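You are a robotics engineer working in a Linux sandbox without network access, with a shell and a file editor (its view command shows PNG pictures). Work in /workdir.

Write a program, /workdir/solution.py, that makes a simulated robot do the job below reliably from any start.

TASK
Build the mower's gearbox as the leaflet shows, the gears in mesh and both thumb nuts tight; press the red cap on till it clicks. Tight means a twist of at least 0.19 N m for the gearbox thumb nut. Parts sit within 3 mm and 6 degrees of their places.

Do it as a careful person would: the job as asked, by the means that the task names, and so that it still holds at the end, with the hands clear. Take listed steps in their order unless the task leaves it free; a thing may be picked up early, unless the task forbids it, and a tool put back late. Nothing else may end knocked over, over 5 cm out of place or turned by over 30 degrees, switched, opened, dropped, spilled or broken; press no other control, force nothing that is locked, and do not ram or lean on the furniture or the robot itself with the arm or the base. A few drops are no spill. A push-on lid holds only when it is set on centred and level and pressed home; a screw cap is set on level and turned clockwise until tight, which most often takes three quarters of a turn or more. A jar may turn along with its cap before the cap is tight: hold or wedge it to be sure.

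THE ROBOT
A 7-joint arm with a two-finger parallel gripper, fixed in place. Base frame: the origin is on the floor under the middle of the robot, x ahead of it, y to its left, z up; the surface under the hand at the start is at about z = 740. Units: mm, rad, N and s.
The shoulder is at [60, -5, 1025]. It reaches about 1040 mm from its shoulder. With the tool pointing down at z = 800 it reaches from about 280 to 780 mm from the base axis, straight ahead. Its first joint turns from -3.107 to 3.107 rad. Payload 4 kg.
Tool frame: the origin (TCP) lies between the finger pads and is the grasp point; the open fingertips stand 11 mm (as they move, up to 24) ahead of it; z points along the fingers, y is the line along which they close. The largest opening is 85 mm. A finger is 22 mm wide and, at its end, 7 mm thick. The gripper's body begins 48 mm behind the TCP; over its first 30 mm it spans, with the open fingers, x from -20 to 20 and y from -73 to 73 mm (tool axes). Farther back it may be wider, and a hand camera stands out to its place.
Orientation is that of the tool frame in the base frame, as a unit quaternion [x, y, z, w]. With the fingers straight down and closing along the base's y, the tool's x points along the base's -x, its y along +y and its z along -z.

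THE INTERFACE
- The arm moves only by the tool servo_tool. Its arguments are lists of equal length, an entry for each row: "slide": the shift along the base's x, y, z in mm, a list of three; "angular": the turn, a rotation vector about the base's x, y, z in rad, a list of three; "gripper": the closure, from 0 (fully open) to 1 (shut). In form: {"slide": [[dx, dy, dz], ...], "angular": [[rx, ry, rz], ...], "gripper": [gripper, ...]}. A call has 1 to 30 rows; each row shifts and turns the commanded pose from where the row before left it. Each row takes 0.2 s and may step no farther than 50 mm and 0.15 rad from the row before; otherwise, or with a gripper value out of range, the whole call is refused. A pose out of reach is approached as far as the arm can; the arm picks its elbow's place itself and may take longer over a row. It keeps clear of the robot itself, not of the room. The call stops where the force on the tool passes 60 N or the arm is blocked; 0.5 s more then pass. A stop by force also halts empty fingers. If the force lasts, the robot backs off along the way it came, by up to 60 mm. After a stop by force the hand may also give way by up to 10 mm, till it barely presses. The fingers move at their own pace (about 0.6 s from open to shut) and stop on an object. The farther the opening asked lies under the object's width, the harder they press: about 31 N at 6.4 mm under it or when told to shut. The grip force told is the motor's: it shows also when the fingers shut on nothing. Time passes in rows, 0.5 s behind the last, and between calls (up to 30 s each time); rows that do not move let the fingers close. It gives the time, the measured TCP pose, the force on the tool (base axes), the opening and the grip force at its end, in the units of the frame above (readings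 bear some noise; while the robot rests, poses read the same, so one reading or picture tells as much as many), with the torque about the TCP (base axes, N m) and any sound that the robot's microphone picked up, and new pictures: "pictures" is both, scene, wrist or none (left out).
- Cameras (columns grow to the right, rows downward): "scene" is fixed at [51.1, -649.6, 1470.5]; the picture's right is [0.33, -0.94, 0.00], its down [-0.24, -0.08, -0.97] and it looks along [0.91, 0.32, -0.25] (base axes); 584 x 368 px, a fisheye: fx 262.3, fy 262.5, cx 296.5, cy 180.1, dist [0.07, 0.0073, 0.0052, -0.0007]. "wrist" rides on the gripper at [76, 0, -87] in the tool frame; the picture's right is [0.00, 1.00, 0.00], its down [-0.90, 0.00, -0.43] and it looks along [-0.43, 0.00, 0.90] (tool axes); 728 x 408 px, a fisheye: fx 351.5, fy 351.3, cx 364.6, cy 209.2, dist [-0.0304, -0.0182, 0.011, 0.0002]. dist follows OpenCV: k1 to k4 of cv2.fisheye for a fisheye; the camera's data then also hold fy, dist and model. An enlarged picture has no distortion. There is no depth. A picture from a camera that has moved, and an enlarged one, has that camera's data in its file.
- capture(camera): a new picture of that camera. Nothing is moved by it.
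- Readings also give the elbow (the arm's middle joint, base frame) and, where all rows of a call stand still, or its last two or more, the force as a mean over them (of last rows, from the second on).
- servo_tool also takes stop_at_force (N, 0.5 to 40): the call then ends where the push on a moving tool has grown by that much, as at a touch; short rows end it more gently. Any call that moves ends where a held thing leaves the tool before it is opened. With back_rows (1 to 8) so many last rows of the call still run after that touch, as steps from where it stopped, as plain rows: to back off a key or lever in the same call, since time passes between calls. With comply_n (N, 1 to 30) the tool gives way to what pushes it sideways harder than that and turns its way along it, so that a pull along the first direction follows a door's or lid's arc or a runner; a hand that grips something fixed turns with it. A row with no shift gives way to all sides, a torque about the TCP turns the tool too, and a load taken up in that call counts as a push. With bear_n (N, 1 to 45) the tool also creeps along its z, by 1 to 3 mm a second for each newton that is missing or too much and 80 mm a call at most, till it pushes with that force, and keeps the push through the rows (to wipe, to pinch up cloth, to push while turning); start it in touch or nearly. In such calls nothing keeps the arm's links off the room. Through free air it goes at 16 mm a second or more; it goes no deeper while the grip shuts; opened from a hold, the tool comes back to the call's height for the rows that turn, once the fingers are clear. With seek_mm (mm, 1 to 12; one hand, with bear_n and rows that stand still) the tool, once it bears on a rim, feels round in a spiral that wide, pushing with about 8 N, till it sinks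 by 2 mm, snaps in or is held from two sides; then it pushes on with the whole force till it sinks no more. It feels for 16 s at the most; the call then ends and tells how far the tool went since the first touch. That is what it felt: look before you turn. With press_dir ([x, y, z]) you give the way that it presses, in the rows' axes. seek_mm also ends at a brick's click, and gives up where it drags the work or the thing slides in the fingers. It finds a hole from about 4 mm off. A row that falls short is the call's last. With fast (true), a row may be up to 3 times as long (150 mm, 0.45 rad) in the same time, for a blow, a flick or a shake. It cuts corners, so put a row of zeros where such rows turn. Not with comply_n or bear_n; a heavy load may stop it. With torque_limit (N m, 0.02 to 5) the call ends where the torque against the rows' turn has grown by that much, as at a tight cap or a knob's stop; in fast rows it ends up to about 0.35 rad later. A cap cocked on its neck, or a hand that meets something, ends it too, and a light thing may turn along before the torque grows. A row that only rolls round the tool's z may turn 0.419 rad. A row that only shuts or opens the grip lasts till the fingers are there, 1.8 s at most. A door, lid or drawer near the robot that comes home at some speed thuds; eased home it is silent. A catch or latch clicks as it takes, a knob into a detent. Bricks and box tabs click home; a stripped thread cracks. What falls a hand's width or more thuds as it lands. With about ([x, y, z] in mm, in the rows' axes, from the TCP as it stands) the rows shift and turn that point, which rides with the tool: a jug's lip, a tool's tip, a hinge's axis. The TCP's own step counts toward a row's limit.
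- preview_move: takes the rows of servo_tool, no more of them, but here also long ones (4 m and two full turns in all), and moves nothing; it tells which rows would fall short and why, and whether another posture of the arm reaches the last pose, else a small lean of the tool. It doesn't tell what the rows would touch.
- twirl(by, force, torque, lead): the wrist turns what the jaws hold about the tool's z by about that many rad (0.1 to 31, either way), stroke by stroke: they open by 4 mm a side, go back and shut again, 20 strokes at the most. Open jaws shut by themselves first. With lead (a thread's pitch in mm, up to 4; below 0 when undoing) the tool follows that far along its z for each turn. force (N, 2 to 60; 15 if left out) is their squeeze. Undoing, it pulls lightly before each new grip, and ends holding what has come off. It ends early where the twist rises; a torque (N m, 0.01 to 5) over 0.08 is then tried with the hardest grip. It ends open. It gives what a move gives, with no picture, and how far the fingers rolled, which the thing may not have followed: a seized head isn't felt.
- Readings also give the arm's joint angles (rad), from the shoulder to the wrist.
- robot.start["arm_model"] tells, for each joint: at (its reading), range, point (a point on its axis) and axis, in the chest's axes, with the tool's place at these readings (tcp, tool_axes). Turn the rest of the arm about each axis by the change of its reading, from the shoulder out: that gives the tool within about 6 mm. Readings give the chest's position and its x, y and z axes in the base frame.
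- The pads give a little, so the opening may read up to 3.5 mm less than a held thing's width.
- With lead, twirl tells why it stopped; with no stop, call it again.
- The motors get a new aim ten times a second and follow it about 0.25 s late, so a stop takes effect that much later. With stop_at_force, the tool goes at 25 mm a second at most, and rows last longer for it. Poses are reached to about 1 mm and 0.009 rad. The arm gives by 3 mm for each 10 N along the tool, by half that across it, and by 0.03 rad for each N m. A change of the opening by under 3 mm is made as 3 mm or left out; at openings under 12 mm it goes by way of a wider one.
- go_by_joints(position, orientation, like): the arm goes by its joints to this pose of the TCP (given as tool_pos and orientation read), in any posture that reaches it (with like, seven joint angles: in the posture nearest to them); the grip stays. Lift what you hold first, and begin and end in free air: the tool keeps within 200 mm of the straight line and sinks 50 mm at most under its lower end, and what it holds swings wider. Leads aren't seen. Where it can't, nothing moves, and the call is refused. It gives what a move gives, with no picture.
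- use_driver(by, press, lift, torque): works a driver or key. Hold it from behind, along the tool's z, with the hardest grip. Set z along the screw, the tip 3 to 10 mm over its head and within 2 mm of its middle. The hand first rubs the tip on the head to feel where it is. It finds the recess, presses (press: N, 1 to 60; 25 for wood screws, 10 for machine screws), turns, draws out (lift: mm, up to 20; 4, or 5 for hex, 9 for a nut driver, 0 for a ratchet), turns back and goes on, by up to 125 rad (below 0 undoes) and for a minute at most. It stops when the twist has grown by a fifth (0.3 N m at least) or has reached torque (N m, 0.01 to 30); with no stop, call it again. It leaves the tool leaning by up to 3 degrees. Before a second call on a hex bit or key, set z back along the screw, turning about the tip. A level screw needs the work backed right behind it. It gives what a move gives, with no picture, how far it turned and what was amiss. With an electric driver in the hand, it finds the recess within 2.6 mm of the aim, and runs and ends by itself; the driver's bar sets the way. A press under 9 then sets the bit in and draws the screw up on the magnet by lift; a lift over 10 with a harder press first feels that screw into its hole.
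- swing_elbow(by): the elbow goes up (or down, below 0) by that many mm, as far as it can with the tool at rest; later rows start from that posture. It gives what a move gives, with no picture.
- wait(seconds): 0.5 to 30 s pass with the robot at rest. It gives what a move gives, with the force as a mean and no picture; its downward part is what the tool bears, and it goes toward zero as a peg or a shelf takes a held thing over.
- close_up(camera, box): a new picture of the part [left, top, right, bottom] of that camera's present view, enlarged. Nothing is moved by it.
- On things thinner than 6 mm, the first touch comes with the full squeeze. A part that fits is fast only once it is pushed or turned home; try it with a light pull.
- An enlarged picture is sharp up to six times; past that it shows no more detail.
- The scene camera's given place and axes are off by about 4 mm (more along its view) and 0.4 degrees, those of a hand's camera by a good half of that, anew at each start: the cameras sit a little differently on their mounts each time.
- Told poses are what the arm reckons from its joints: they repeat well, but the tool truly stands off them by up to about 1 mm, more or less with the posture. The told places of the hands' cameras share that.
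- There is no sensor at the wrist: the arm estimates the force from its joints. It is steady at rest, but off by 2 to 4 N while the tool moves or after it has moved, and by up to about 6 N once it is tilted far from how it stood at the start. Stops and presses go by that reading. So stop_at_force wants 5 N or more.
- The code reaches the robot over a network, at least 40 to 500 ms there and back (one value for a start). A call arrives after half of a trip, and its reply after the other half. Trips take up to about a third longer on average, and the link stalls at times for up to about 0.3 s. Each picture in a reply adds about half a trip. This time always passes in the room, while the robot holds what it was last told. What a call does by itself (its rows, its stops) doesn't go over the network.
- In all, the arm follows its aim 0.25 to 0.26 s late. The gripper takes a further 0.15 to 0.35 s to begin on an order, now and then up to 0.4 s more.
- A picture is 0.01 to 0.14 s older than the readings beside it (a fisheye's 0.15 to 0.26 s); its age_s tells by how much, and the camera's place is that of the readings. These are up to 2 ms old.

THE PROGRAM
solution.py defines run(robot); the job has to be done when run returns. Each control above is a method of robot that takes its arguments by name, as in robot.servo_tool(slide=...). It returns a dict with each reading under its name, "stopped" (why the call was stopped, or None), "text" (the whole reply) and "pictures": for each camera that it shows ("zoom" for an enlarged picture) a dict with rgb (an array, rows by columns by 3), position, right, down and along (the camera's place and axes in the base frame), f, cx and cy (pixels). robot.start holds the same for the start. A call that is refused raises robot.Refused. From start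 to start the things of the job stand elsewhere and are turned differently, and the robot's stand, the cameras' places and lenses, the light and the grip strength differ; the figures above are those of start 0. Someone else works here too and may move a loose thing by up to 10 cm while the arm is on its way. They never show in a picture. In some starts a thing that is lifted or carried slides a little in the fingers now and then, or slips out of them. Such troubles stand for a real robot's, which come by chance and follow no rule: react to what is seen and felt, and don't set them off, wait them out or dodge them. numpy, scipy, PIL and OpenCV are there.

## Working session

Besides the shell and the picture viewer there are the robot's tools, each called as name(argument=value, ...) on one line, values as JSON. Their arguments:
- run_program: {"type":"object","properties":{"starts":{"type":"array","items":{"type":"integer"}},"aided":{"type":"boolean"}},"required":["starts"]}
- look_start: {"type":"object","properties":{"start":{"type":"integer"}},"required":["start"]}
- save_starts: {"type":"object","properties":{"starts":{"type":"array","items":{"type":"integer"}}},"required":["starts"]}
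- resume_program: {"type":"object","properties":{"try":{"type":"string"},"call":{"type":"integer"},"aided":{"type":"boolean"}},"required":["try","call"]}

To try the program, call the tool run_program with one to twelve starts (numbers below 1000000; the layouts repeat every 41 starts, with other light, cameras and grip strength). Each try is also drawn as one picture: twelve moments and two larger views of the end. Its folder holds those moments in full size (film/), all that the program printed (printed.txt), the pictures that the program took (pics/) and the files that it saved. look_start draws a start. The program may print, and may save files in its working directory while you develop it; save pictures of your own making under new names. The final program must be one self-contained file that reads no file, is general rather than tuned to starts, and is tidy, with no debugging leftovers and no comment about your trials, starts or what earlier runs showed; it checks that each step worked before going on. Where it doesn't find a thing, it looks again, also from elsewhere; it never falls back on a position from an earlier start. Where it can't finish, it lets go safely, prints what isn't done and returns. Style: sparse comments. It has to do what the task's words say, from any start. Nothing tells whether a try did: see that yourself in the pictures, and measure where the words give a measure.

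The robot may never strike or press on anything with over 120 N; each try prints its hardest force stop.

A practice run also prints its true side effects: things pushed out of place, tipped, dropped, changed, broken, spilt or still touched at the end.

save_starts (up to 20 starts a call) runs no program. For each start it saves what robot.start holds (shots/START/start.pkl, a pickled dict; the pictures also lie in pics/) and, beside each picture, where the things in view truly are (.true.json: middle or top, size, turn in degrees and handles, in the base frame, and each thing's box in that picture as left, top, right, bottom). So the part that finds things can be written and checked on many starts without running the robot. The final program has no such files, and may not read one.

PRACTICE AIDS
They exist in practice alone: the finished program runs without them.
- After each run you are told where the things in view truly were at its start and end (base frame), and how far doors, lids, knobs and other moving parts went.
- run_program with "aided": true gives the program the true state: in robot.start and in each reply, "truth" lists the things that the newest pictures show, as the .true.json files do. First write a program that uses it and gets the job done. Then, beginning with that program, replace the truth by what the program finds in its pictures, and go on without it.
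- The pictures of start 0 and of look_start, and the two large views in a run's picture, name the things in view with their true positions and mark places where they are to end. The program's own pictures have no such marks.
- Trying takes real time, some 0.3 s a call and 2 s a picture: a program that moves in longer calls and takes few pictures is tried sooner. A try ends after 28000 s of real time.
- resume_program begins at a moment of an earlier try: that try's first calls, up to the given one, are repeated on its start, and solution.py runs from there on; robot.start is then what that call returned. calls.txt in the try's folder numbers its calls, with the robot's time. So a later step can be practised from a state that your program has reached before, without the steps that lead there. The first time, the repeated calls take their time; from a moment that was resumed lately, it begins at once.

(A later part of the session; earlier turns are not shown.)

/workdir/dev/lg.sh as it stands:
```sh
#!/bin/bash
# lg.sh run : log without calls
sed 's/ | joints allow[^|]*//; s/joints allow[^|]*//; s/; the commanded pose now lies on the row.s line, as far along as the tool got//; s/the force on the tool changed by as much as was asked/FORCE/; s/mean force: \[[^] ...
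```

```bash
cd /workdir; cat dev/src/60_world*
```

```text
# ---------------------------------------------------------------- what is on the bench

BENCH = (-550, 750, -274, 420)
STOCK = {"bushing": 2, "dowel pin": 2, "plain shaft": 2, "output shaft": 1, "input shaft": 1, "short spacer": 2,
         "long spacer": 2, "double gear": 2, "bronze gear": 1, "thumb nut": 2, "pulley": 1, "red cap": 1}
USUAL = {kind: (0,) for kind in STOCK if kind != "plain shaft"} | {"thumb nut": (79,), "input shaft": (0, 103)}
FALLEN = {"bushing": (73, 180), "dowel pin": (90,), "plain shaft": (0, 90), "output shaft": (90,), "input shaft": (60,),
          "short spacer": (90,), "long spacer": (90,), "double gear": (180,), "bronze gear": (180,),
          "thumb nut": (0, 180), "pulley": (90, 180), "red cap": (90, 180)}
SURE, LIKELY, FAINT = 0.42, 0.3, 0.16


class World:
    def __init__(self, arm):
        self.arm = arm
        self.pilot = Pilot(arm, self.obstacles)
        self.housing = None
        self.fixed, self.loose = [], []
        self.views, self.lost_at = [], []

    @property
    def things(self):
        return self.fixed + self.loose

    def others(self, thing):
        return [other for other in self.things if other is not thing]

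    def obstacles(self, without=None):
        blocks = [block for thing in self.others(without) for block in thing.blocks]
        if self.housing:
            left, right, front, back = BENCH
            blocks += [self.housing.pose(prism(rectangle(right + 5, right + 900, front - 600, back), BENCH_Z, 1800)),
                       self.housing.pose(prism(rectangle(left, right, back, back + 100), BENCH_Z, 1000))]
        return blocks

    def find_housing(self):
        arm, model = self.arm, MODELS["housing"]
        for azimuth, radius in [(a, r) for r in (560, 400, 720) for a in (0, 0.75, -0.75, 0.37, -0.37, 1.3, -1.3)]:
            target = arm.shoulder * (1, 1, 0) + polar(radius, azimuth, RIM_Z)
            view = self.pilot.view_from(target, 430, 260, lowest=1060)
            poses = [pose for d in patch(140, 140) for pose in spun(model, *(target + d)[:2], 0, np.arange(24) * PI / 24)]
            value, pose = search([view], model, poses, patch(70, 10), 10)
            for _ in range(2 if value > 0.15 else 0):
                centre = pose(model.centre)
                view = self.pilot.view_from(vec(*centre[:2], RIM_Z), 430, 190, lowest=1060)
                poses = spun(model, *centre[:2], 0, pose.yaw + grid((0, PI), (-0.05, 0, 0.05)).sum(1))
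                value, pose = search([view], model, poses, grid(span(130, 4), span(16, 4), (0,)) @ pose.R.T, 4, tries=6)
                if value > 0.45:
                    self.housing = Thing("housing", pose)
                    self.fixed.append(self.housing)
                    return
        raise Failed("the housing was not found")

    def overview(self):
        places = grid((-410, -155, 100, 355, 610), (-140, 150), (BENCH_Z,))
        places = np.vstack([places[::2], places[::-2]])
        return [self.pilot.view_from(self.housing.pose(place), 500, 215, lowest=1060) for place in places]

    def calibrate(self, views):
        """Learns how the camera sits on its mount, from views of the housing from all sides."""
        housing, camera = self.housing, self.arm.camera
        views = list(views)
        for u, distance, yaw, slant in ((20, 200, PI, 0.2), (100, 330, 0.7 * PI, 0.25), (100, 240, PI / 2, 0.3),
                                        (100, 330, 0.3 * PI, -0.2), (180, 200, 0, 0.2)):
            yaws = housing.pose.yaw + yaw + vec(0, 0.3, -0.3, 0.7, -0.7)
            views.append(self.pilot.view_from(housing.pose((u, 0, 800)), distance, 0.5 * distance, yaws, slant, 880))

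        def place(x):
            camera.mount(x[3:])
            return Pose.flat(x[0], x[1], 0, x[2])

        start = np.r_[housing.pose.p[:2], housing.pose.yaw, camera.error]
        x, support = fit(views, visible_edges(housing.model), place, start, [10, 10, 0.05, 3, 3, 3, 0.01, 0.01, 0.01],
                         (30, 20, 12, 8, 5, 3, 2, 2))
        housing.pose = place(x)
        if support < 0.4:
            raise Failed("the camera could not be calibrated")
        return views

    def of_kind(self, *kinds):
        return [thing for thing in self.things if thing.kind in kinds]

    @property
    def furniture(self):
        return self.of_kind("housing", "cover", "rack", "leaflet")

    def on_bench(self, points, margin=0):
        u, v, _ = self.housing.pose.inv(points).T
        return np.minimum.reduce([u - BENCH[0], BENCH[1] - u, v - BENCH[2], BENCH[3] - v]) > margin

    def balance(self, views):
        """Learns the colours of the grey housing and the blue bench."""
        def hue(points):
            seen = [view.pixels(view.project(points[view.shows(points, [self.housing])])) for view in views]
            return np.median(np.hstack([np.array(view.hues())[:2, pixels] for view, pixels in zip(views, seen)]), 1)

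        self.arm.camera.cast += hue(self.housing.pose(grid(np.arange(-10, 210, 5), span(35, 5), (FLOOR_Z,))))
        self.arm.camera.bench = hue(self.housing.pose(grid(np.arange(*BENCH[:2], 20), np.arange(*BENCH[2:], 20), (BENCH_Z,))))[0]

    def find_leaflet(self, views):
        model = MODELS["leaflet"]
        poses = [self.housing.pose @ Pose.flat(u, 200, BENCH_Z, yaw) for u in (-60, 90, 240) for yaw in span(0.45, 0.05)]
        shifts = grid(span(80, 8), span(110, 8), (0,)) @ self.housing.pose.R.T
        value, pose = search(views, model, poses, shifts, 8, [self.housing], tries=5)
        if value < LIKELY / 2:
            raise Failed("the leaflet was not found")
        self.fixed = [self.housing, Thing("leaflet", pose)]

    def find_board(self, kind, views):
        """Looks for the cover or the rack where its colour is densest."""
        model = MODELS[kind]
        colour = COLOURS.index(model.stripes[0][0])
        shape = [len(np.arange(*limits, 10)) for limits in (BENCH[:2], BENCH[2:])]
        points = self.housing.pose(grid(np.arange(*BENCH[:2], 10), np.arange(*BENCH[2:], 10), (BENCH_Z + 12,)))
        coloured = np.zeros(len(points), np.float32)
        for view in views:
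            coloured = np.maximum(coloured, view.likeness[view.pixels(view.project(points)), colour] * view.shows(points))
        density = cv2.GaussianBlur(coloured.reshape(shape), (0, 0), 4.5).ravel()
        for _ in range(3):
            place = points[density.argmax()]
            density[np.linalg.norm(points - place, axis=1) < 110] = 0
            poses = spun(model, *place[:2], BENCH_Z, np.arange(72) * PI / 36)
            near = sorted(views, key=lambda view: np.linalg.norm(view.project(place) - view.rows / 2))[:2]
            value, pose = search(near, model, poses, patch(60, 6), 6, self.of_kind("housing", "leaflet"), tries=6)
            if value > LIKELY:
                self.loose.append(Thing(kind, pose, value))
                return

    def find_racked_shafts(self, views):
        model = MODELS["plain shaft"]
        for rack in self.of_kind("rack"):
            for at in RACK:
                pose = refine(views, model, Pose(rack.pose((*at, RACK_TOP - RACK_DEPTH))), FLAT / 5, 2, self.furniture)
                shaft = Thing("plain shaft", pose, score(views, model, pose, self.furniture)[0])
                if shaft.trust > FAINT and not self.collides(shaft):
                    self.loose.append(shaft)

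    def footing(self, centre, half, step):
        """Places round the centre, grouped by the height of what a part would stand on there."""
        points = patch(half, step) + centre * (1, 1, 0)
        ground = HeightMap([block for thing in self.fixed + self.of_kind("cover", "rack") for block in thing.blocks],
                           centre - half - 6, centre + half + 6, 1.0, BENCH_Z)
        heights, beside = np.round(ground.at(points)), np.round(ground.at(points, ground.grown(2)))
        around = np.round(ground.at(points, cv2.erode(ground.z, disc(3))))
        allowed = (beside == heights) & ((around == heights) | (heights < FLOOR_Z)) & (heights < RIM_Z + 6)
        for leaflet in self.of_kind("leaflet"):
            under = leaflet.model.relief.at(leaflet.pose.inv(points))
            heights[under > 0] = BENCH_Z
            allowed = np.where(under > 0, under < 40, allowed)
        allowed &= self.on_bench(points, -6)
        return [(z, points[allowed & (heights == z)]) for z in np.unique(heights[allowed])]

    def rough_guesses(self, views, rests, place):
        """Likely poses for each kind and tilt; place(model, lift) gives where to search, how widely, and a weight."""
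        rough = []
        for kind, tilts in rests.items():
            model = MODELS[kind]
            step = 2.0 if model.radius < 8 else 3.0
            for tilt in np.radians(tilts):
                centre, half, weight = place(model, model.resting(0, 0, 0, tilt)(model.centre)[2])
                probes = patch(half + model.radius, (half + model.radius) / 2) + vec(*centre[:2], BENCH_Z + 1)
                others = [t for t in self.furniture if any(t.hides(probes, view.eye).any() for view in views)]
                turns = 1 if tilt % PI == 0 else int(np.clip(model.size / 2, 16, 40))
                for z, points in self.footing(centre, half, step):
                    for yaw in np.arange(turns) * 2 * PI / turns:
                        pose = model.resting(0, 0, z, tilt, yaw)
                        values, _ = match(views, model, pose, points, step, others)
                        rough.append(Thing(kind, pose.moved(points[values.argmax()]), values.max() * weight))
        return rough

    def polish(self, views, rough, most=3):
        """The best of the rough guesses, fitted to the views."""
        rough = sorted(rough, key=lambda thing: -thing.trust)
        found = []
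        for guess in rough:
            if guess.trust < 0.6 * rough[0].trust or len(found) >= 8:
                break
            if sum(thing.kind == guess.kind for thing in found) < most and not self.collides(guess):
                pose = refine(views, guess.model, guess.pose, FLAT, 3, self.furniture)
                found.append(Thing(guess.kind, pose, score(views, guess.model, pose, self.furniture)[0]))
        return sorted(found, key=lambda thing: -thing.trust)

    def strays(self, view):
        """Masks of the spots in a picture that no known thing accounts for."""
        scale = view.f / (view.eye[2] - BENCH_Z)
        uv = grid(np.arange(0, view.cols, 8), np.arange(0, view.rows, 8))
        over = self.on_bench(view.on_plane(uv, BENCH_Z)).reshape(view.cols // 8, -1).T.astype(np.uint8)
        over = cv2.erode(cv2.resize(over, (view.cols, view.rows)), disc(4 * scale)) > 0
        known = view.silhouette([block for thing in self.things for block in thing.blocks], 4 * scale)
        mask = cv2.morphologyEx((view.foreground & over).astype(np.uint8), cv2.MORPH_CLOSE, disc(2 * scale))
        mask = cv2.morphologyEx(mask * ~known, cv2.MORPH_OPEN, disc(2.2 * scale))
        count, labels = cv2.connectedComponents(mask)
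        return [labels == k for k in range(1, count)]

    def identify(self, spot, view, views):
        """The part that a spot in the view most likely shows."""
        middle, radius = cv2.minEnclosingCircle(np.argwhere(spot)[:, ::-1].astype(np.float32))
        ground = view.on_plane(middle, BENCH_Z + 10)
        radius /= view.scale(ground)
        others = [v for v in views if v is not view and v.shows(ground[None], self.furniture)[0]]
        views = [view] + sorted(others, key=lambda v: -v.scale(ground))[:2]

        def place(model, lift):
            return view.on_plane(middle, BENCH_Z + lift), min(abs(radius - model.size / 2) + 8, 50), min(model.size / radius / 2, 1) ** 0.6

        found = []
        for rests, weight in ((USUAL, 1.0), (FALLEN, 0.9)):
            for thing in self.polish(views, self.rough_guesses(views, rests, place)):
                share = view.silhouette(thing.blocks, 3 * view.scale(ground))[spot].mean()
                thing.trust *= weight * (0.25 + 0.75 * share) * (share > 0.15)
                found.append(thing)
            if any(thing.trust > SURE for thing in found):
                break
        return max(found, key=lambda thing: thing.trust, default=None)

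    def collides(self, thing):
        """Whether the thing would overlap a known part."""
        core = thing.pose(UP * np.linspace(0.1, 0.9, 7)[:, None] * thing.model.height)
        for other in self.of_kind(*STOCK):
            x, y, z = other.pose.inv(core).T
            if any(0 < h < other.model.height and r < other.model.width_at(h, h) / 2 + 2 for r, h in zip(np.hypot(x, y), z)):
                return True
        return False

    def recheck(self, thing, views):
        """Fits a loose thing anew where the views show it well, and forgets it if it is not there."""
        others = self.others(thing)
        views = [view for view in views if view.inside(view.project(thing.centre), 0.05 * view.rows)
                 and score([view], thing.model, thing.pose, others)[1] > 0.5]
        if views:
            views = sorted(views, key=lambda view: -view.scale(thing.centre))[:3]
            thing.trust, thing.pose = search(views, thing.model, [thing.pose], patch(6, 2), 2, others, thing.freedom)
            if thing.trust < LIKELY:
                self.loose.remove(thing)
                self.lost_at.append(thing.centre)

    def review(self, views):
        """Brings what is known of the loose things up to date with the views."""
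        for thing in list(self.loose):
            self.recheck(thing, views)
        for kind in ("cover", "rack"):
            if not self.of_kind(kind):
                self.find_board(kind, views)
                if kind == "rack":
                    self.find_racked_shafts(views)
        spots = [(view, spot) for view in views for spot in self.strays(view)]
        for view, spot in sorted(spots, key=lambda s: -s[1].sum() / s[0].f ** 2 * (s[0].eye[2] - BENCH_Z) ** 2):
            if view.silhouette([block for thing in self.things for block in thing.blocks], 4)[spot].mean() < 0.7:
                thing = self.identify(spot, view, views)
                if thing and thing.trust > FAINT:
                    self.loose.append(thing)

    def take_stock(self):
        self.find_housing()
        self.views = self.overview()
        self.balance(self.views)
        self.find_leaflet(self.views)
        self.views = self.calibrate(self.views)
        self.find_leaflet(self.views)
        self.review(self.views[:10])
        for kind, count in STOCK.items():
            self.gather(kind, count)
        self.views, self.lost_at = [], []

    def inspect(self, thing, side=0.0):
        """Looks closely at where a thing is thought to be."""
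        radius = max(0.6 * thing.model.size, 45) + 25
        self.arm.set_opening(FULL_OPENING)
        yaws = self.arm.azimuth(thing.centre) + side + vec(0, 0.8, -0.8, 1.6, -1.6, 2.3, -2.3)
        view = self.pilot.view_from(thing.centre, 2.5 * radius, radius, yaws, 0.4, without=thing)
        self.review([view])
        for other in self.loose:
            other.inspected |= np.linalg.norm(other.centre - thing.centre) < 40
        return view

    def circuit(self):
        """Closer views into the housing and of its ledge from all round."""
        housing = self.housing.pose
        places = [(u, v, PI / 2 if v >= 0 else -PI / 2, 0.5 * (v != 0)) for v in (-65, 0, 65) for u in (-30, 100, 230)]
        return [self.pilot.view_from(housing((u, v, 765)), 280, 110, housing.yaw + yaw + vec(0, 0.5, -0.5, 1, -1, PI), slant)
                for u, v, yaw, slant in places]

    def hunt(self, kind, views, tilts):
        """The likeliest places of a part on or beside other things and along the bench's edge, where no spot shows."""
        tiles = patch(1100, 36) + vec(*self.housing.centre[:2], BENCH_Z)
        tiles = tiles[self.on_bench(tiles, -25)]
        clutter = HeightMap([block for thing in self.things if thing.kind != "leaflet" for block in thing.blocks],
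                            tiles.min(0), tiles.max(0), 4.0, BENCH_Z)
        edge = self.housing.pose.inv(tiles)[:, 1] < BENCH[2] + 35
        rough = []
        for tile in tiles[edge | (clutter.at(tiles, clutter.grown(22)) > BENCH_Z)]:
            for view in views:
                if view.inside(view.project(tile)):
                    rough += self.rough_guesses([view], {kind: tilts}, lambda model, lift: (tile, 18, 1))
        found = []
        for guess in sorted(rough, key=lambda thing: -thing.trust)[:60]:
            if not self.collides(guess) and all(np.linalg.norm(guess.centre - other.centre) > 10 for other in found):
                near = [view for view in views if score([view], guess.model, guess.pose, self.things)[1] > 0.5]
                values = [search([view], guess.model, [guess.pose], patch(3, 1), 1.5, self.things)[0] for view in near]
                guess.trust = np.mean(sorted(values + [0, FAINT])[-2:])
                found.append(guess)
        return [thing for thing in sorted(found, key=lambda thing: -thing.trust)[:3] if thing.trust > LIKELY]

    def searches(self, kind):
        """Searches ever more widely, pausing after each attempt."""
        yield
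        while self.lost_at:
            self.review([self.pilot.view_from(vec(*self.lost_at.pop()[:2], BENCH_Z), 400, 170)])
            yield
        for thing in list(self.loose):
            if thing in self.loose and thing.trust < SURE and not thing.inspected:
                self.inspect(thing)
                yield
        for take_views in (None, self.overview, self.circuit, self.overview):
            views = take_views() if take_views else self.views
            if take_views:
                self.review(views)
                yield
            for tilts in (USUAL.get(kind, ()), FALLEN.get(kind, ()) if take_views else ()):
                for thing in self.hunt(kind, views, tilts):
                    self.loose.append(thing)
                    self.inspect(thing)
                    if thing in self.loose and thing.trust < SURE:
                        self.loose.remove(thing)
                    self.lost_at.clear()
                    yield

    def gather(self, kind, count):
        """The loose parts of a kind, once so many are known or the search is exhausted."""
        for _ in self.searches(kind):
            for thing in list(self.loose):
                if thing.kind == kind and thing in self.loose and thing.trust < SURE and not thing.inspected:
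                    self.inspect(thing)
            if sum(thing.kind == kind for thing in self.loose) >= count:
                break
        return [thing for thing in self.loose if thing.kind == kind]

    def free_places(self, radius, near):
        """Bare places on the bench within easy reach, the nearest first."""
        low = self.arm.shoulder - 900
        room = HeightMap(self.obstacles(), low, low + 1800, 4.0, BENCH_Z)
        space = 4 * cv2.distanceTransform((room.z <= BENCH_Z).astype(np.uint8), cv2.DIST_L2, 5)
        places = self.housing.pose(grid(np.arange(-400, 600, 20), np.arange(-240, 120, 20), (BENCH_Z,)))
        reach = np.linalg.norm((places - self.arm.shoulder)[:, :2], axis=1)
        cost = (np.linalg.norm(places - near, axis=1) + 3 * np.maximum(abs(reach - 520) - 70, 0)
                + 12 * np.maximum(radius + 70 - room.at(places, space), 0))
        usable = self.on_bench(places, radius + 30) & (room.at(places, space) > radius + 15)
        return places[usable][np.argsort(cost[usable])]
```

```bash
cd /workdir; cat dev/src/70_grip* dev/src/75_hand* dev/src/80_build*
```

```text
# ---------------------------------------------------------------- holding parts

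# The stretch of each part's axis that the pads take.
ZONES = {"bushing": (14.2, 22), "dowel pin": (17, 28), "plain shaft": (54, 80), "output shaft": (28, 48.5),
         "input shaft": (50, 81), "short spacer": (1, 9), "long spacer": (6, 22), "double gear": (11, 24),
         "bronze gear": (11, 19), "thumb nut": (20, 32), "pulley": (1, 14), "red cap": (2, 12), "cover": (8, 24)}
HANDLE, HANDLE_WIDTH = vec(90, 0, 0), 12.0
HOVER = 55.0


class Lost(Failed):
    """A part is not where it was, or has left the fingers."""


class Hold:
    """A way to hold a part: the lean of its axis between the pads, and where on them the middle of its zone lies."""

    def __init__(self, kind, lean, x, depth):
        z0, z1 = ZONES[kind]
        self.width = HANDLE_WIDTH if kind == "cover" else MODELS[kind].width_at(z0 + 0.5, z1 - 0.5)
        self.lean, self.x = lean, x
        tip, R = fingertip(self.width), turn(EY * lean) @ DOWN
        self.pose = Pose(vec(x, 0, tip - depth) - R[:, 2] * (z0 + z1) / 2, R)
        px, _, pz = self.pose(UP * np.arange(z0 + 0.25, z1, 0.5)[:, None]).T
        self.contact = 0.5 * ramp(np.minimum(11 - abs(px), tip - pz), 0, 3).sum()
        self.cost = 3 / (self.contact + 0.1) + 0.03 * abs(x)


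@lru_cache(maxsize=None)
def holds(kind):
    half = np.ptp(ZONES[kind]) / 2
    depths = [half - 0.5] + [depth for depth in (8, 5, 3, 1.5, 0) if depth < half - 1.5]
    leans = np.radians([0] + [side * lean for lean in (5, 10, 15, 21, 28, 35, 42, 50, 60, 70, 80, 90) for side in (1, -1)])
    ways = [Hold(kind, lean, x, depth) for lean in leans for x in (0, 4, -4, 7, -7) for depth in depths]
    return [hold for hold in ways if hold.contact > 2.5]


def spins(pose, count=24, first=0.0):
    return [pose @ Pose.flat(0, 0, 0, first + 2 * PI * k / count) for k in range(count)]


class Site:
    """Rates the poses of the hand that go with a part's poses at one place."""

    def __init__(self, world, kind, poses, gaps, without=None):
        self.arm, self.poses, self.gaps = world.arm, poses, gaps
        self.middle = np.mean(ZONES[kind]) * UP
        self.clearance = Clearance(world.obstacles(without), poses[0].p)
        self.itself = Clearance(without.blocks if without else [], poses[0].p)
        self.turns = np.array([pose.R[2] for pose in poses])

    def tilts(self, hold):
        return np.arccos(np.clip(-self.turns @ hold.pose.R[2], -1, 1))

    def best(self, hold):
        """(cost, pose of the part, opening) for the best of the poses."""
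        best = (np.inf, None, None)
        for pose, tilt in zip(self.poses, self.tilts(hold)):
            tool = pose @ hold.pose.inv
            if tilt > 1.15 or tilt ** 2 > best[0]:
                continue
            ease = min(self.arm.ease(tool), self.arm.ease(tool.moved(UP * HOVER)))
            nearly_shut = tool(hand_points(round(hold.width + 5)))
            if ease < 0.08 or not self.itself(nearly_shut):
                continue
            cost = tilt ** 2 + 0.25 * (1 - ease) ** 2 + 0.3 * self.clearance.blocks_sight(tool(LENS), pose(self.middle))
            for gap in self.gaps:
                opening = min(hold.width + 2 * gap, FULL_OPENING)
                margin = self.clearance(np.vstack([nearly_shut, tool(hand_points(round(opening)))]))
                if margin and cost + 0.9 / margin + 0.5 / gap < best[0]:
                    best = (cost + 0.9 / margin + 0.5 / gap, pose, opening)
        return best


class Plan:
    def __init__(self, cost, hold, start, opening, end):
        self.cost, self.hold, self.start, self.opening, self.end = cost, hold, start, opening, end


def plan_carry(ways, source, target):
    """The best way to take a part at one site and leave it at the other, or None."""
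    best = Plan(np.inf, None, None, None, None)
    bounds = [hold.cost + source.tilts(hold).min() ** 2 + target.tilts(hold).min() ** 2 for hold in ways]
    for k in np.argsort(bounds):
        if bounds[k] + 0.35 > best.cost:
            break
        taking, start, opening = source.best(ways[k])
        if bounds[k] + taking < np.inf:
            leaving, end, _ = target.best(ways[k])
            if ways[k].cost + taking + leaving < best.cost:
                best = Plan(ways[k].cost + taking + leaving, ways[k], start, opening, end)
    return best if best.hold else None

RELEASE_GAP = 3.5


class Gripper:
    """Takes parts, keeps track of them between the fingers, and lets them go."""

    def __init__(self, world):
        self.world, self.arm, self.pilot = world, world.arm, world.pilot
        self.held = self.grip = self.width = None
        self.middles = []

    @property
    def middle(self):
        """Where the camera sees the middle between the fingers, in the tool's axes."""
        return EY * np.median(self.middles or [0.0])

    @property
    def carried(self):
        return self.arm.pose @ self.grip

    def check_held(self):
        if self.arm.opening < self.width - 2.5:
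            self.world.lost_at.append(self.carried.p)
            kind, self.held = self.held.kind, None
            raise Lost(f"the {kind} slipped out of the fingers")

    def move(self, pose, step=SLOW, **options):
        """Brings the held part to a pose."""
        stopped = self.arm.go(pose @ self.grip.inv, step, **options)
        self.check_held()
        return stopped

    def carry(self, pose):
        try:
            self.pilot.travel(pose @ self.grip.inv, self.grip(np.vstack(self.held.model.blocks)))
        finally:
            self.check_held()

    def locate(self, thing, views, freedom):
        others = self.world.others(thing)
        value, pose = search(views, thing.model, [thing.pose], patch(4, 1), 1.5, others, freedom)
        if value < FAINT * 1.3:
            self.world.loose.remove(thing)
            self.world.lost_at.append(thing.centre)
            raise Lost(f"the {thing.kind} is no longer where it was")
        thing.pose = pose

    def take(self, thing, plan):
        arm, hold = self.arm, plan.hold
        axes = thing.pose.inv @ plan.start
        radius = min(0.5 * thing.model.size + 22, 100)

        def grasp():
            return thing.pose @ axes @ hold.pose.moved(self.middle).inv

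        self.pilot.travel(grasp().moved(UP * HOVER))
        arm.set_opening(plan.opening)
        views = [arm.look(thing.centre, radius)]
        self.locate(thing, views, thing.freedom)
        arm.go(grasp().moved(UP * (HOVER - 8)))
        if arm.go(grasp(), 5.0, stop_at_force=8) and arm.pose.p[2] > grasp().p[2] + 2.5:
            arm.shift(UP * HOVER)
            raise Lost(f"the fingers met something on their way to the {thing.kind}")
        views.append(arm.look(thing.centre, radius))
        try:
            self.locate(thing, views[1:], thing.freedom)
        except Lost:
            arm.shift(UP * HOVER)
            raise
        thing.pose = refine(views, thing.model, thing.pose, np.maximum(thing.freedom, (0, 0, 0.5, 0, 0, 0)), 1, self.world.others(thing))
        if np.linalg.norm(grasp().p - arm.pose.p) > 0.9:
            arm.go(grasp(), 2.0, stop_at_force=8)
        seen = arm.pose.inv @ thing.pose @ axes
        arm.set_opening(hold.width - 8)
        if not -4.5 < arm.opening - hold.width < 1.5:
            arm.set_opening(plan.opening)
            arm.shift(UP * HOVER)
            raise Lost(f"the fingers did not close on the {thing.kind} as they should")
        R = turn(EY * np.arctan2(-seen.axis[0], -seen.axis[2])) @ DOWN
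        zone = UP * np.mean(ZONES[thing.kind])
        self.grip = Pose(seen(zone) * (1, 0, 1) + self.middle - R @ zone, R)
        if thing.kind == "cover":
            self.grip = self.grip @ axes.inv
        self.world.loose.remove(thing)
        self.held, self.width = thing, arm.opening
        self.move(self.carried.moved(UP * 25), 6.0)

    def sight(self, view):
        """Finds how the part sits between the fingers now; it may have slid down or swung."""
        model, tool, grip = self.held.model, view.tool, self.grip
        pivot = grip(UP * np.mean(ZONES[self.held.kind]) + HANDLE * (self.held.kind == "cover"))
        sideways = 0.5 if self.middles else 2.0
        steps = grid(span(1, 0.5), span(sideways, 0.5), np.arange(-1, 14, 0.5))
        shifts = steps[:, :2] @ tool.R[:, :2].T - steps[:, 2:] * UP
        unlikely = 0.04 * abs(steps[:, 0]) + 0.01 * abs(steps[:, 2])
        options = []
        for swing in (0, 0.04, -0.04, 0.09, -0.09, 0.16, -0.16, 0.25, -0.25):
            values = match([view], model, tool @ grip.turned(EY * swing, pivot), shifts, 1.0)[0] - unlikely - 0.3 * abs(swing)
            options.append((values.max(), swing, shifts[values.argmax()] @ tool.R))
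        _, swing, shift = max(options, key=lambda option: option[0])

        def place(x):
            return tool @ grip.turned(x[3:], pivot).moved(x[:3])

        x, _ = fit([view], visible_edges(model), place, np.r_[shift, EY * swing], (0.7, 0.5, 0.7, 0.004, 0.02, 0.004), (4, 3, 2, 2))
        self.grip = tool.inv @ place(x)
        self.middles.append(pivot[1] + x[1])
        return x, score([view], model, place(x))[0]

    def let_go(self, back=HOVER):
        thing, self.held = self.held, None
        thing.pose = self.carried
        self.arm.set_opening(self.width + 2 + 2 * RELEASE_GAP)
        self.arm.shift(UP * back, 8.0)
        return thing
# ---------------------------------------------------------------- the build

class Seat:
    """Where a part belongs in the housing's axes, the height at which it first meets something, and how far
    the hand may lean while it fits the part."""

    def __init__(self, kind, u, v, z, mouth, lean=0.27):
        self.kind, self.place, self.mouth, self.lean = kind, vec(u, v, z), mouth, lean


SEATS = [Seat("bushing", AXLES[0], 0, 756, 770), Seat("bushing", AXLES[3], 0, 756, 770),
         Seat("dowel pin", *DOWELS[0], 815, 826, 0.75), Seat("dowel pin", *DOWELS[1], 815, 826, 0.75),
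         Seat("plain shaft", AXLES[1], 0, 754, 770, 0.75), Seat("plain shaft", AXLES[2], 0, 754, 770, 0.75),
         Seat("output shaft", AXLES[3], 0, 756, 778, 0.5), Seat("input shaft", AXLES[0], 0, 756, 778, 0.75),
         Seat("short spacer", AXLES[1], 0, 770, 834), Seat("long spacer", AXLES[2], 0, 770, 834),
         Seat("double gear", AXLES[1], 0, 779, 834), Seat("double gear", AXLES[2], 0, 792, 834),
         Seat("bronze gear", AXLES[3], 0, 804.5, 836),
         Seat("long spacer", AXLES[1], 0, 803, 834), Seat("short spacer", AXLES[2], 0, 816, 834),
         Seat("cover", 0, 0, 826, 864, 0.5),
         Seat("thumb nut", STUDS[0], 0, 831, 840, 0), Seat("thumb nut", STUDS[1], 0, 831, 840, 0),
         Seat("pulley", AXLES[0], 0, 837.5, 864), Seat("red cap", AXLES[0], 0, 856, 864)]


class Builder:
    def __init__(self, world):
        self.world, self.arm, self.pilot = world, world.arm, world.pilot
        self.gripper = Gripper(world)

    def pose_of(self, seat, spin=0.0):
        return self.world.housing.pose @ Pose.flat(*seat.place, spin)

    def choose(self, kind):
        """A loose part of the kind, just seen from close by, and that view."""
        for _ in range(6):
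            known = self.world.gather(kind, 1)
            if not known:
                break
            thing = min(known, key=lambda t: (t.trust < SURE, t.tilt > 0.2, np.linalg.norm(t.centre - self.arm.pose.p)))
            view = self.world.inspect(thing)
            if thing in self.world.loose:
                return thing, view
        raise Failed(f"no {kind} was found")

    def source(self, thing, view, poses=None):
        if poses:
            pass
        elif thing.kind == "double gear":
            poses = spins(thing.pose, 12, phase([view], thing, thing.model.tooth_edges(1), 12)[0] + PI / 12)
        elif thing.tilt > 0.2:
            poses = spins(thing.pose, 24, heading(thing.pose.R[2]))
        else:
            poses = spins(thing.pose)
        return Site(self.world, thing.kind, poses, (8, 4), thing)

    def stand_up(self, thing, source):
        """Moves a part to a free place on the bench, upright."""
        for place in self.world.free_places(thing.model.radius, thing.centre)[:1]:
            target = Site(self.world, thing.kind, spins(Pose(place)), (RELEASE_GAP,))
            plan = plan_carry(holds(thing.kind), source, target)
            if plan:
                self.gripper.take(thing, plan)
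                self.gripper.carry(plan.end.moved(UP * 30))
                self.gripper.sight(self.arm.look(self.gripper.carried(thing.model.centre), thing.model.size / 2 + 15))
                self.gripper.move(plan.end.moved(UP * 8), 5.0, stop_at_force=8)
                self.gripper.move(plan.end.moved(UP * -3), 1.2, stop_at_force=6)
                self.world.loose.append(self.gripper.let_go())
                thing.pose = thing.model.resting(*thing.centre[:2], BENCH_Z)
                return
        raise Failed(f"there is no way to take the {thing.kind}")

    def fetch(self, seat):
        """Takes a part in a hold that suits its seat, by way of the bench if need be; gives its turn at the seat."""
        for _ in range(4):
            thing, view = self.choose(seat.kind)
            source = self.source(thing, view)
            target = Site(self.world, seat.kind, spins(self.pose_of(seat)), (RELEASE_GAP,))
            ways = [hold for hold in holds(seat.kind) if abs(hold.lean) <= seat.lean and (seat.lean or not hold.x)]
            plan = plan_carry(ways, source, target)
            if plan:
                self.gripper.take(thing, plan)
                return plan.end.yaw - self.world.housing.pose.yaw
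            self.stand_up(thing, source)
        raise Failed(f"the {seat.kind} could not be taken")

    def fetch_cover(self, seat):
        cover, _ = self.choose("cover")
        ways, plans = [hold for hold in holds("cover") if abs(hold.lean) <= seat.lean], []
        for side in (PI / 2, -PI / 2):
            handle = Pose.flat(*HANDLE, side)
            plans.append(plan_carry(ways, Site(self.world, "cover", [cover.pose @ handle], (10, 5), cover),
                                    Site(self.world, "cover", [self.pose_of(seat) @ handle], (RELEASE_GAP,))))
        if not any(plans):
            raise Failed("there is no way to take the cover")
        self.gripper.take(cover, min(filter(None, plans), key=lambda plan: plan.cost))
        return 0.0

    def angle_of(self, thing, lines, count):
        """The turn of a fitted part's teeth or flats, in the housing's axes."""
        top = thing.pose(UP * lines[0][:, 2].max())
        self.arm.set_opening(FULL_OPENING)
        view = self.pilot.view_from(top, 160, 32, slant=0.3)
        others = self.world.others(thing)
        seen = Thing(thing.kind, refine([view], thing.model, thing.pose, vec(1, 1, 0.5, 0.003, 0.003, 1e-4), 1.5, others))
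        angle, clear = phase([view], seen, lines, count, others)
        return angle + thing.pose.yaw - self.world.housing.pose.yaw, clear

    def sight_housing(self, view):
        housing, held = self.world.housing, self.gripper.held
        held.pose = view.tool @ self.gripper.grip
        others = self.world.others(housing) + [held]
        pivot = held.pose.p

        def place(x):
            return housing.pose.turned(UP * x[3], pivot).moved(x[:3])

        x, support = fit([view], visible_edges(housing.model, others, 2), place, np.zeros(4), (1.5, 1.5, 0.5, 0.002), (10, 6, 4, 2, 2))
        return x, support

    def present(self, seat, spin):
        """Brings the held part over its seat and gives the seat's pose as the camera sees it from there."""
        pose = self.pose_of(seat, spin)
        self.gripper.carry(pose.moved(UP * (max(seat.mouth + 15, RIM_Z + 6) - pose.p[2])))
        view = self.arm.look(self.gripper.carried.p - 25 * UP, 100)
        self.gripper.sight(view)
        x, support = self.sight_housing(view)
        return pose.moved(x[:3] * (1, 1, 0)), view
```

```bash
cd /workdir; cat dev/devlib.py dev/p2.py dev/p3.py dev/p4.py dev/dv.py; dev/lg.sh 017 | tail -40
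```

```text
import pickle,time,base64,zlib
LOG=open('log.txt','w')
def note(*a): print(*a,file=LOG,flush=True)
NAMES={'bronze bushing':'bushing','belt pulley':'pulley','gearbox thumb nut':'thumb nut','gearbox cover':'cover'}
W=[None]; NC=[0]
def hp(p): return W[0].housing.pose.inv(p) if W[0] and W[0].housing else np.array(p)
class Rec:
    """wraps robot, keeps truth, logs"""
    def __init__(s,robot): s.r=robot; s.truth=None; s.start=robot.start; s.Refused=robot.Refused
    def __getattr__(s,k):
        f=getattr(s.r,k)
        def g(**a):
            r=f(**a); NC[0]+=1
            if isinstance(r,dict) and r.get('truth') is not None and k=='close_up': s.truth=r['truth']
            if k!='close_up':
                o={x:y for x,y in a.items() if x not in('slide','angular','gripper')}
                d='%d rows %s %s g%.2f'%(len(a['slide']),np.sum(a['slide'],0).round(1),np.degrees(np.sum(a['angular'],0)).round(1),a['gripper'][-1]) if 'slide' in a else k
                extra=[l for l in r['text'].split('\n') if not l.startswith(('time','tool_pos','orientation','wrist_','grip_w','finger_f','joint ang','elbow','chest','truth'))]
                note('  #%d t%.0f'%(NC[0],r['time']),d,o or '','->',hp(r['tool_pos']).round(1),'F',r['wrist_force'],'T',r['wrist_torque'],'w',r['grip_width'],r['finger_force'],' | '.join(extra)[:400])
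            return r
        return g
_n=[0]
_look=Arm.look
def look(self,target,radius):
    v=_look(self,target,radius); name='v%03d'%_n[0]; _n[0]+=1; v.name=name
    cv2.imwrite(name+'.png',v.rgb[:,:,::-1])
    w=W[0]; g=getattr(w,'gripper',None)
    pickle.dump(dict(told=(v.told.p,v.told.R),f=v.f,middle=v.middle,tool=(v.tool.p,v.tool.R),opening=v.opening,truth=self.robot.truth,error=self.camera.error,cast=self.camera.cast,bench=self.camera.bench,t=self.reading['time'],
      state=state(w) if w else None, held=(g.held.kind,g.grip.p,g.grip.R) if g and g.held else None),open(name+'.pkl','wb'))
    note('  #%d look'%NC[0],name,hp(target).round(0))
    return v
Arm.look=look
np.set_printoptions(precision=2,suppress=True,linewidth=170)
def state(w):
    f=lambda L:[(t.kind,t.pose.p.tolist(),t.pose.R.tolist(),float(t.trust),bool(t.inspected)) for t in L]
    c=w.arm.camera
    return dict(fixed=f(w.fixed),loose=f(w.loose),error=c.error.tolist(),cast=c.cast.tolist(),bench=float(c.bench),shoulder=w.arm.shoulder.tolist(),closure=w.arm.closure,lens_at=w.arm.lens_at.tolist(),middles=list(map(float,w.gripper.middles)) if hasattr(w,'gripper') else [],n=_n[0],nc=NC[0],
       lens={k:(v if k!='rgb' else v.shape) for k,v in w.arm.lens.items() if k in('rgb','f','cx','cy','dist')})
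def restore(robot,s):
    arm=Arm.__new__(Arm); arm.robot=robot; arm.reading=robot.r.wait(seconds=0.5); arm.shoulder=np.array(s['shoulder']); arm.lens=dict(s['lens']); arm.lens['rgb']=np.zeros(arm.lens['rgb'])
    arm.camera=Camera(); arm.camera.mount(np.array(s['error'])); arm.camera.cast=np.array(s['cast'],np.float32); arm.camera.bench=s['bench']; arm.closure=s['closure']; arm.at_rest=True; arm.lens_at=np.array(s.get('lens_at',(76,0,-88)))
    w=World(arm)
    def f(L):
        out=[]
        for k,p,R,t,i in L: out.append(Thing(k,Pose(p,np.array(R)),t)); out[-1].inspected=i
        return out
    w.fixed=f(s['fixed']); w.loose=f(s['loose']); w.housing=w.fixed[0]; _n[0]=s['n']; NC[0]=s['nc']+1; W[0]=w
    return w
def save_state(w,name): pickle.dump(state(w),open('state_%s.pkl'%name,'wb')); note('STATE',name,'call',NC[0])
def truth_of(th):
    T=W[0].arm.robot.truth or []
    c=[(np.linalg.norm(th.centre-t['centre']),t) for t in T if NAMES.get(t['name'],t['name'])==th.kind]
    if not c: return 'no truth'
    t=min(c,key=lambda x:x[0])[1]
    return 'true %s tilt %s z %s yaw %.0f'%(hp(t['centre']).round(1),t['tilt'],t['foot_top_z'],t['yaw']-np.degrees(W[0].housing.pose.yaw))
def show(x):
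    if isinstance(x,Thing): return '<%s %s tilt %.0f trust %.2f>'%(x.kind,hp(x.centre).round(1),np.degrees(x.tilt),x.trust)
    if isinstance(x,Pose): return '<P %s>'%hp(x.p).round(1)
    if isinstance(x,View): return getattr(x,'name','view')
    if isinstance(x,(list,tuple)): return '['+' '.join(show(y) for y in x[:6])+']'
    if isinstance(x,Plan): return '<plan %.2f lean %.0f x %.0f contact %.1f open %.0f>'%(x.cost,np.degrees(x.hold.lean),x.hold.x,x.hold.contact,x.opening)
    if isinstance(x,(float,np.floating)): return '%.2f'%x
    if isinstance(x,np.ndarray): return str(x.round(3))
    return str(x)[:40] if isinstance(x,(str,int,bool,type(None))) else type(x).__name__
def trace(cls,*names):
    for n in names:
        def mk(f,n):
            def g(self,*a,**k):
                note('>',n,*[show(x) for x in a]); t=time.time()
                try: r=f(self,*a,**k)
                except Exception as e: note('!',n,repr(e)); raise
                th=[x for x in a if isinstance(x,Thing)]
                note('<',n,show(r),*([show(th[0]),truth_of(th[0])] if th else []),'%.0fs'%(time.time()-t)); return r
            return g
        setattr(cls,n,mk(getattr(cls,n),n))
trace(World,'inspect','hunt','gather','overview','circuit')
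trace(Gripper,'take','locate','sight','let_go')
_score=score
trace(Builder,'fetch','stand_up','present','sight_housing')
def resume(robot):
    robot=Rec(robot); w=restore(robot,STATE); b=Builder(w); w.gripper=b.gripper; b.gripper.middles=list(STATE.get('middles',[])); return w,b
trace(Builder,'fetch_cover')
def run(robot):
    w,b=resume(robot); g=b.gripper; arm=w.arm
    for k,seat in enumerate(SEATS[:10]):
        note('=====',k,seat.kind)
        spin=b.fetch(seat); pose=b.present(seat,spin)
        at=lambda z: pose.moved(UP*(z-pose.p[2]))
        def st(tag,s): note('  @',tag,s,'part-seat',(g.carried.p-pose.p).round(2),'z %.1f'%g.carried.p[2],'tilt %.1f'%np.degrees(np.arccos(g.carried.axis[2])))
        st('near',g.move(at(seat.mouth+5),5.0,stop_at_force=10))
        st('near',g.move(at(seat.mouth+4),5.0,stop_at_force=10))
        st('in',g.move(pose.moved(-6*UP),2.0,stop_at_force=12))
        st('push',g.move(g.carried.moved(-8*UP),1.0,stop_at_force=15))
        th=g.let_go(70); th.pose=pose; w.fixed.append(th)
        v=arm.look(th.centre,60)
        note('  seated',truth_of(th),'score %.2f'%score([v],th.model,th.pose,w.others(th))[0],hp(refine([v],th.model,th.pose,vec(.3,.3,4,.01,.01,.01),3,w.others(th)).p))
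        save_state(w,'%02d'%(k+1))
def run(robot):
    w,b=resume(robot); g=b.gripper; arm=w.arm; D=np.degrees
    for t in w.fixed:
        if t.kind=='plain shaft': t.pose.p[2]=754
        if t.kind=='dowel pin': t.pose.p[2]=815
    for k,seat in list(enumerate(SEATS))[10:16]:
        note('=====',k,seat.kind)
        if 'gear' in seat.kind:
            mate=[t for t in w.fixed if t.model.teeth][-1]
            a,c=b.angle_of(mate,mate.model.tooth_edges(-1),12); note('  mate',D(a)%30,c,truth_of(mate))
            mesh=PI/28-wrap(a,PI/6)*12/28
        if seat.kind=='bronze gear':
            o=w.of_kind('output shaft')[0]; h,c=b.angle_of(o,o.model.hex_edges(),6); note('  hex',D(h)%60,c,truth_of(o))
        spin=b.fetch(seat) if seat.kind!='cover' else b.fetch_cover(seat)
        pose,v=b.present(seat,spin)
        at=lambda z: pose.moved(UP*(z-pose.p[2]))
        def st(tag,s): note('  @',tag,(s or '')[:20],'part-seat',(g.carried.p-pose.p).round(2),'z %.1f'%g.carried.p[2],'rot',D(rotvec_of(g.carried.R@pose.R.T)))
        if 'gear' in seat.kind:
            th=g.held; th.pose=v.tool@g.grip
            t,c=phase([v],th,th.model.tooth_edges(0),28); note('  wheel',D(t+th.pose.yaw-w.housing.pose.yaw)%(360/28),c,truth_of(th))
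            if seat.kind=='bronze gear':
                hh,c=phase([v],th,th.model.hex_edges(),6); note('  bore',D(hh+th.pose.yaw-w.housing.pose.yaw)%60,c)
                d=wrap(h-hh-spin,PI/3)
            else: d=wrap(mesh-t-spin,PI/14)
            spin+=d; pose=pose@Pose.flat(0,0,0,d)
        st('near',g.move(at(seat.mouth+4),5.0,stop_at_force=10))
        if seat.kind=='bronze gear':
            st('hex',g.move(at(818),2.0,stop_at_force=10))
            pose=pose@Pose.flat(0,0,0,wrap(mesh-t-spin,PI/14))
            st('turn',g.move(at(818),2.0,stop_at_force=10))
        if seat.kind=='cover':
            st('near',g.move(at(847),2.0,stop_at_force=10))
            st('near',g.move(at(846),2.0,stop_at_force=10))
        st('in',g.move(pose.moved(-6*UP),2.0,stop_at_force=12))
        st('push',g.move(g.carried.moved(-8*UP),1.0,stop_at_force=15))
        th=g.let_go(70); th.pose=pose; w.fixed.append(th)
        v=arm.look(th.centre,60 if k<15 else 150)
        note('  seated',truth_of(th),'score %.2f'%score([v],th.model,th.pose,w.others(th))[0],hp(refine([v],th.model,th.pose,vec(.3,.3,4,.01,.01,.01),3,w.others(th)).p))
        save_state(w,'%02d'%(k+1))
def run(robot):
    w,b=resume(robot); g=b.gripper; arm=w.arm; D=np.degrees
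    for t in w.things: t.pose=t.pose.moved(vec(.85,.55,0))
    place=w.free_places(30,w.housing.pose((-200,0,740)))[0]; R=facing(arm.azimuth(place))
    for o in (10,28,44,85):
        arm.set_opening(o); w.pilot.travel(Pose(place+UP*(fingertip(o)+8),R))
        arm.shift(-UP*20,1.0,stop_at_force=6); note('  touch',o,arm.opening,'tip %.1f model %.1f'%(arm.pose.p[2]-740,fingertip(o)),arm.force); arm.shift(UP*10)
    for k,seat in list(enumerate(SEATS))[15:17]:
        note('=====',k,seat.kind)
        spin=b.fetch(seat) if seat.kind!='cover' else b.fetch_cover(seat)
        pose,v=b.present(seat,spin)
        at=lambda z: pose.moved(UP*(z-pose.p[2]))
        def st(tag,s): note('  @',tag,(s or '')[:20],'part-seat',(g.carried.p-pose.p).round(2),'z %.1f'%g.carried.p[2],'rot',D(rotvec_of(g.carried.R@pose.R.T)))
        st('near',g.move(at(seat.mouth+4),5.0,stop_at_force=10))
        if seat.kind=='cover':
            st('near',g.move(at(847),2.0,stop_at_force=10))
            st('near',g.move(at(846),2.0,stop_at_force=10))
            st('in',g.move(pose.moved(-6*UP),2.0,stop_at_force=12))
            st('push',g.move(g.carried.moved(-8*UP),1.0,stop_at_force=15))
            th=g.let_go(70); th.pose=pose; w.fixed.append(th)
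            v=arm.look(th.centre,60 if k<15 else 150)
            note('  seated',truth_of(th),'score %.2f'%score([v],th.model,th.pose,w.others(th))[0],hp(refine([v],th.model,th.pose,vec(.3,.3,4,.01,.01,.01),3,w.others(th)).p))
        else:
            st('in',g.move(pose.moved(-2*UP),1.0,stop_at_force=6))
            arm.look(g.carried.p,30)
        save_state(w,'%02d'%(k+1))
    for i in range(3):
        arm.call('twirl',by=12,force=20,torque=0.3,lead=1.25); note(arm.reading['text'][-400:])
        arm.look(g.carried.p,30); note(truth_of(g.held))
import glob,pickle,sys,time
for _f in sorted(glob.glob('/workdir/dev/src/*.py')): exec(compile(open(_f).read(),_f,'exec'))
np.set_printoptions(precision=2,suppress=True,linewidth=170)
def load(f): return pickle.load(open(f,'rb'))
def draw(view,P,col=(0,255,0),im=None,r=1):
    if im is None: im=np.ascontiguousarray((255*(view.rgb[:,:,::-1]/255)**0.8).astype(np.uint8))
    for u in view.project(P):
        if np.abs(u).max()<5000: cv2.circle(im,(int(u[0]*16),int(u[1]*16)),int(r*16),col,-1,cv2.LINE_AA,4)
    return im
def montage(ims,n,sz,out='/workdir/dev/a.png'):
    ims=[cv2.resize(i,(sz,int(sz*i.shape[0]/i.shape[1])),interpolation=cv2.INTER_AREA) for i in ims]
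    while len(ims)%n: ims.append(ims[0]*0)
    cv2.imwrite(out,np.vstack([np.hstack(ims[i:i+n]) for i in range(0,len(ims),n)]))

def oldview(f,cam):
    d=load(f); return View(d['pic'],cam,Pose(d['pos'],Rotation.from_quat(d['quat']).as_matrix()),d['w'])
def newview(f,cam):
    d=load(f+'.pkl'); p,R=d['told']
    v=View(dict(rgb=cv2.imread(f+'.png')[:,:,::-1],position=p,right=R[:,0],down=R[:,1],along=R[:,2],f=d['f'],cx=d['middle'][0],cy=d['middle'][1]),cam,Pose(*d['tool']),d['opening'])
    v.truth=d.get('truth'); return v
NAMES={'bronze bushing':'bushing','belt pulley':'pulley','gearbox thumb nut':'thumb nut','gearbox cover':'cover'}
class FakeArm:
    def __init__(s): s.camera=Camera()
def world_of(s):
    arm=Arm.__new__(Arm); arm.shoulder=np.array(s['shoulder']); arm.camera=Camera(); arm.camera.mount(np.array(s['error'])); arm.camera.cast=np.array(s['cast'],np.float32); arm.camera.bench=s['bench']
    w=World(arm); f=lambda L:[Thing(k,Pose(p,np.array(R)),t) for k,p,R,t,i in L]
    w.fixed=f(s['fixed']); w.loose=f(s['loose']); w.housing=w.fixed[0]; return w
def views_of(run,w,ids):
    V=[]
    for i in ids: V.append(newview('%s/v%03d'%(run,i),w.arm.camera)); V[-1].name=i
    return V
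def crop(v,c,half,im=None,size=240):
    u=v.project(c).astype(int); h=int(half*v.scale(c)); im=draw(v,c[:0].reshape(0,3)) if im is None else im
    im=cv2.copyMakeBorder(im,h+400,h+400,h+400,h+400,0); return cv2.resize(im[u[1]+400:u[1]+400+2*h,u[0]+400:u[0]+400+2*h],(size,size),interpolation=cv2.INTER_CUBIC)
def overlay(v,thing,others=(),col=(0,255,0),im=None,r=.6):
    P,T=visible_edges(thing.model,others)(v,thing.pose); return draw(v,thing.pose(P),col,im,r)
elbow: [245.0, 34.0, 1400.9]
chest position: [0.1, 0.1, 1024.8]
chest axes: [[1.0, 0.0, 0.0], [0.0, 1.0, 0.0], [0.0, 0.0, 1.0]]
fingers rolled: 12.008
strokes: 6
  #568 t1085 wait {'seconds': 0.5} -> [-47.9   0.  882.4] F [-1.8, 0.2, 1.3] T [-0.14, -0.12, -0.06] w 38.4 0.0 
  #569 look v111 [-48.  -1. 837.]
no truth
  #570 t1135 twirl {'by': 12, 'force': 20, 'torque': 0.3, 'lead': 1.25} -> [-47.4   0.1 882. ] F [-1.2, 1.7, 1.6] T [-0.28, -0.05, 0.02] w 38.4 0.0  | fingers rolled: 12.008 | strokes: 5
entation: [0.218, 0.976, -0.005, -0.002]
wrist_force: [-1.2, 1.7, 1.6]

wrist_torque: [-0.28, -0.05, 0.02]
grip_width: 38.4
finger_force: 0.0
joint angles: [0.642, 0.625, 1.047, 1.894, -0.63, 1.005, -2.897]
elbow: [265.9, 143.0, 1363.1]
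chest position: [0.1, 0.1, 1024.8]
chest axes: [[1.0, 0.0, 0.0], [0.0, 1.0, 0.0], [0.0, 0.0, 1.0]]
fingers rolled: 12.008
strokes: 5
  #571 t1136 wait {'seconds': 0.5} -> [-47.4   0.1 882. ] F [-1.2, 1.6, 1.6] T [-0.3, -0.06, 0.03] w 38.4 0.0 
  #572 look v112 [-47.   1. 837.]
no truth
  #573 t1196 twirl {'by': 12, 'force': 20, 'torque': 0.3, 'lead': 1.25} -> [-47.2   0.1 880.7] F [-0.8, 1.2, 1.6] T [-0.29, 0.03, -0.02] w 38.4 0.0  | fingers rolled: 12.008 | strokes: 5
tation: [-0.063, 0.998, -0.003, -0.002]
wrist_force: [-0.8, 1.2, 1.6]

wrist_torque: [-0.29, 0.03, -0.02]
grip_width: 38.4
finger_force: 0.0
joint angles: [0.607, 0.602, 0.984, 1.895, -0.595, 0.977, -2.367]
elbow: [263.9, 132.0, 1369.0]
chest position: [0.1, 0.1, 1024.8]
chest axes: [[1.0, 0.0, 0.0], [0.0, 1.0, 0.0], [0.0, 0.0, 1.0]]
fingers rolled: 12.008
strokes: 5
  #574 t1197 wait {'seconds': 0.5} -> [-47.2   0.1 880.7] F [-0.9, 1.2, 1.6] T [-0.28, 0.03, -0.02] w 38.4 0.0 
  #575 look v113 [-47.   1. 835.]
no truth
```

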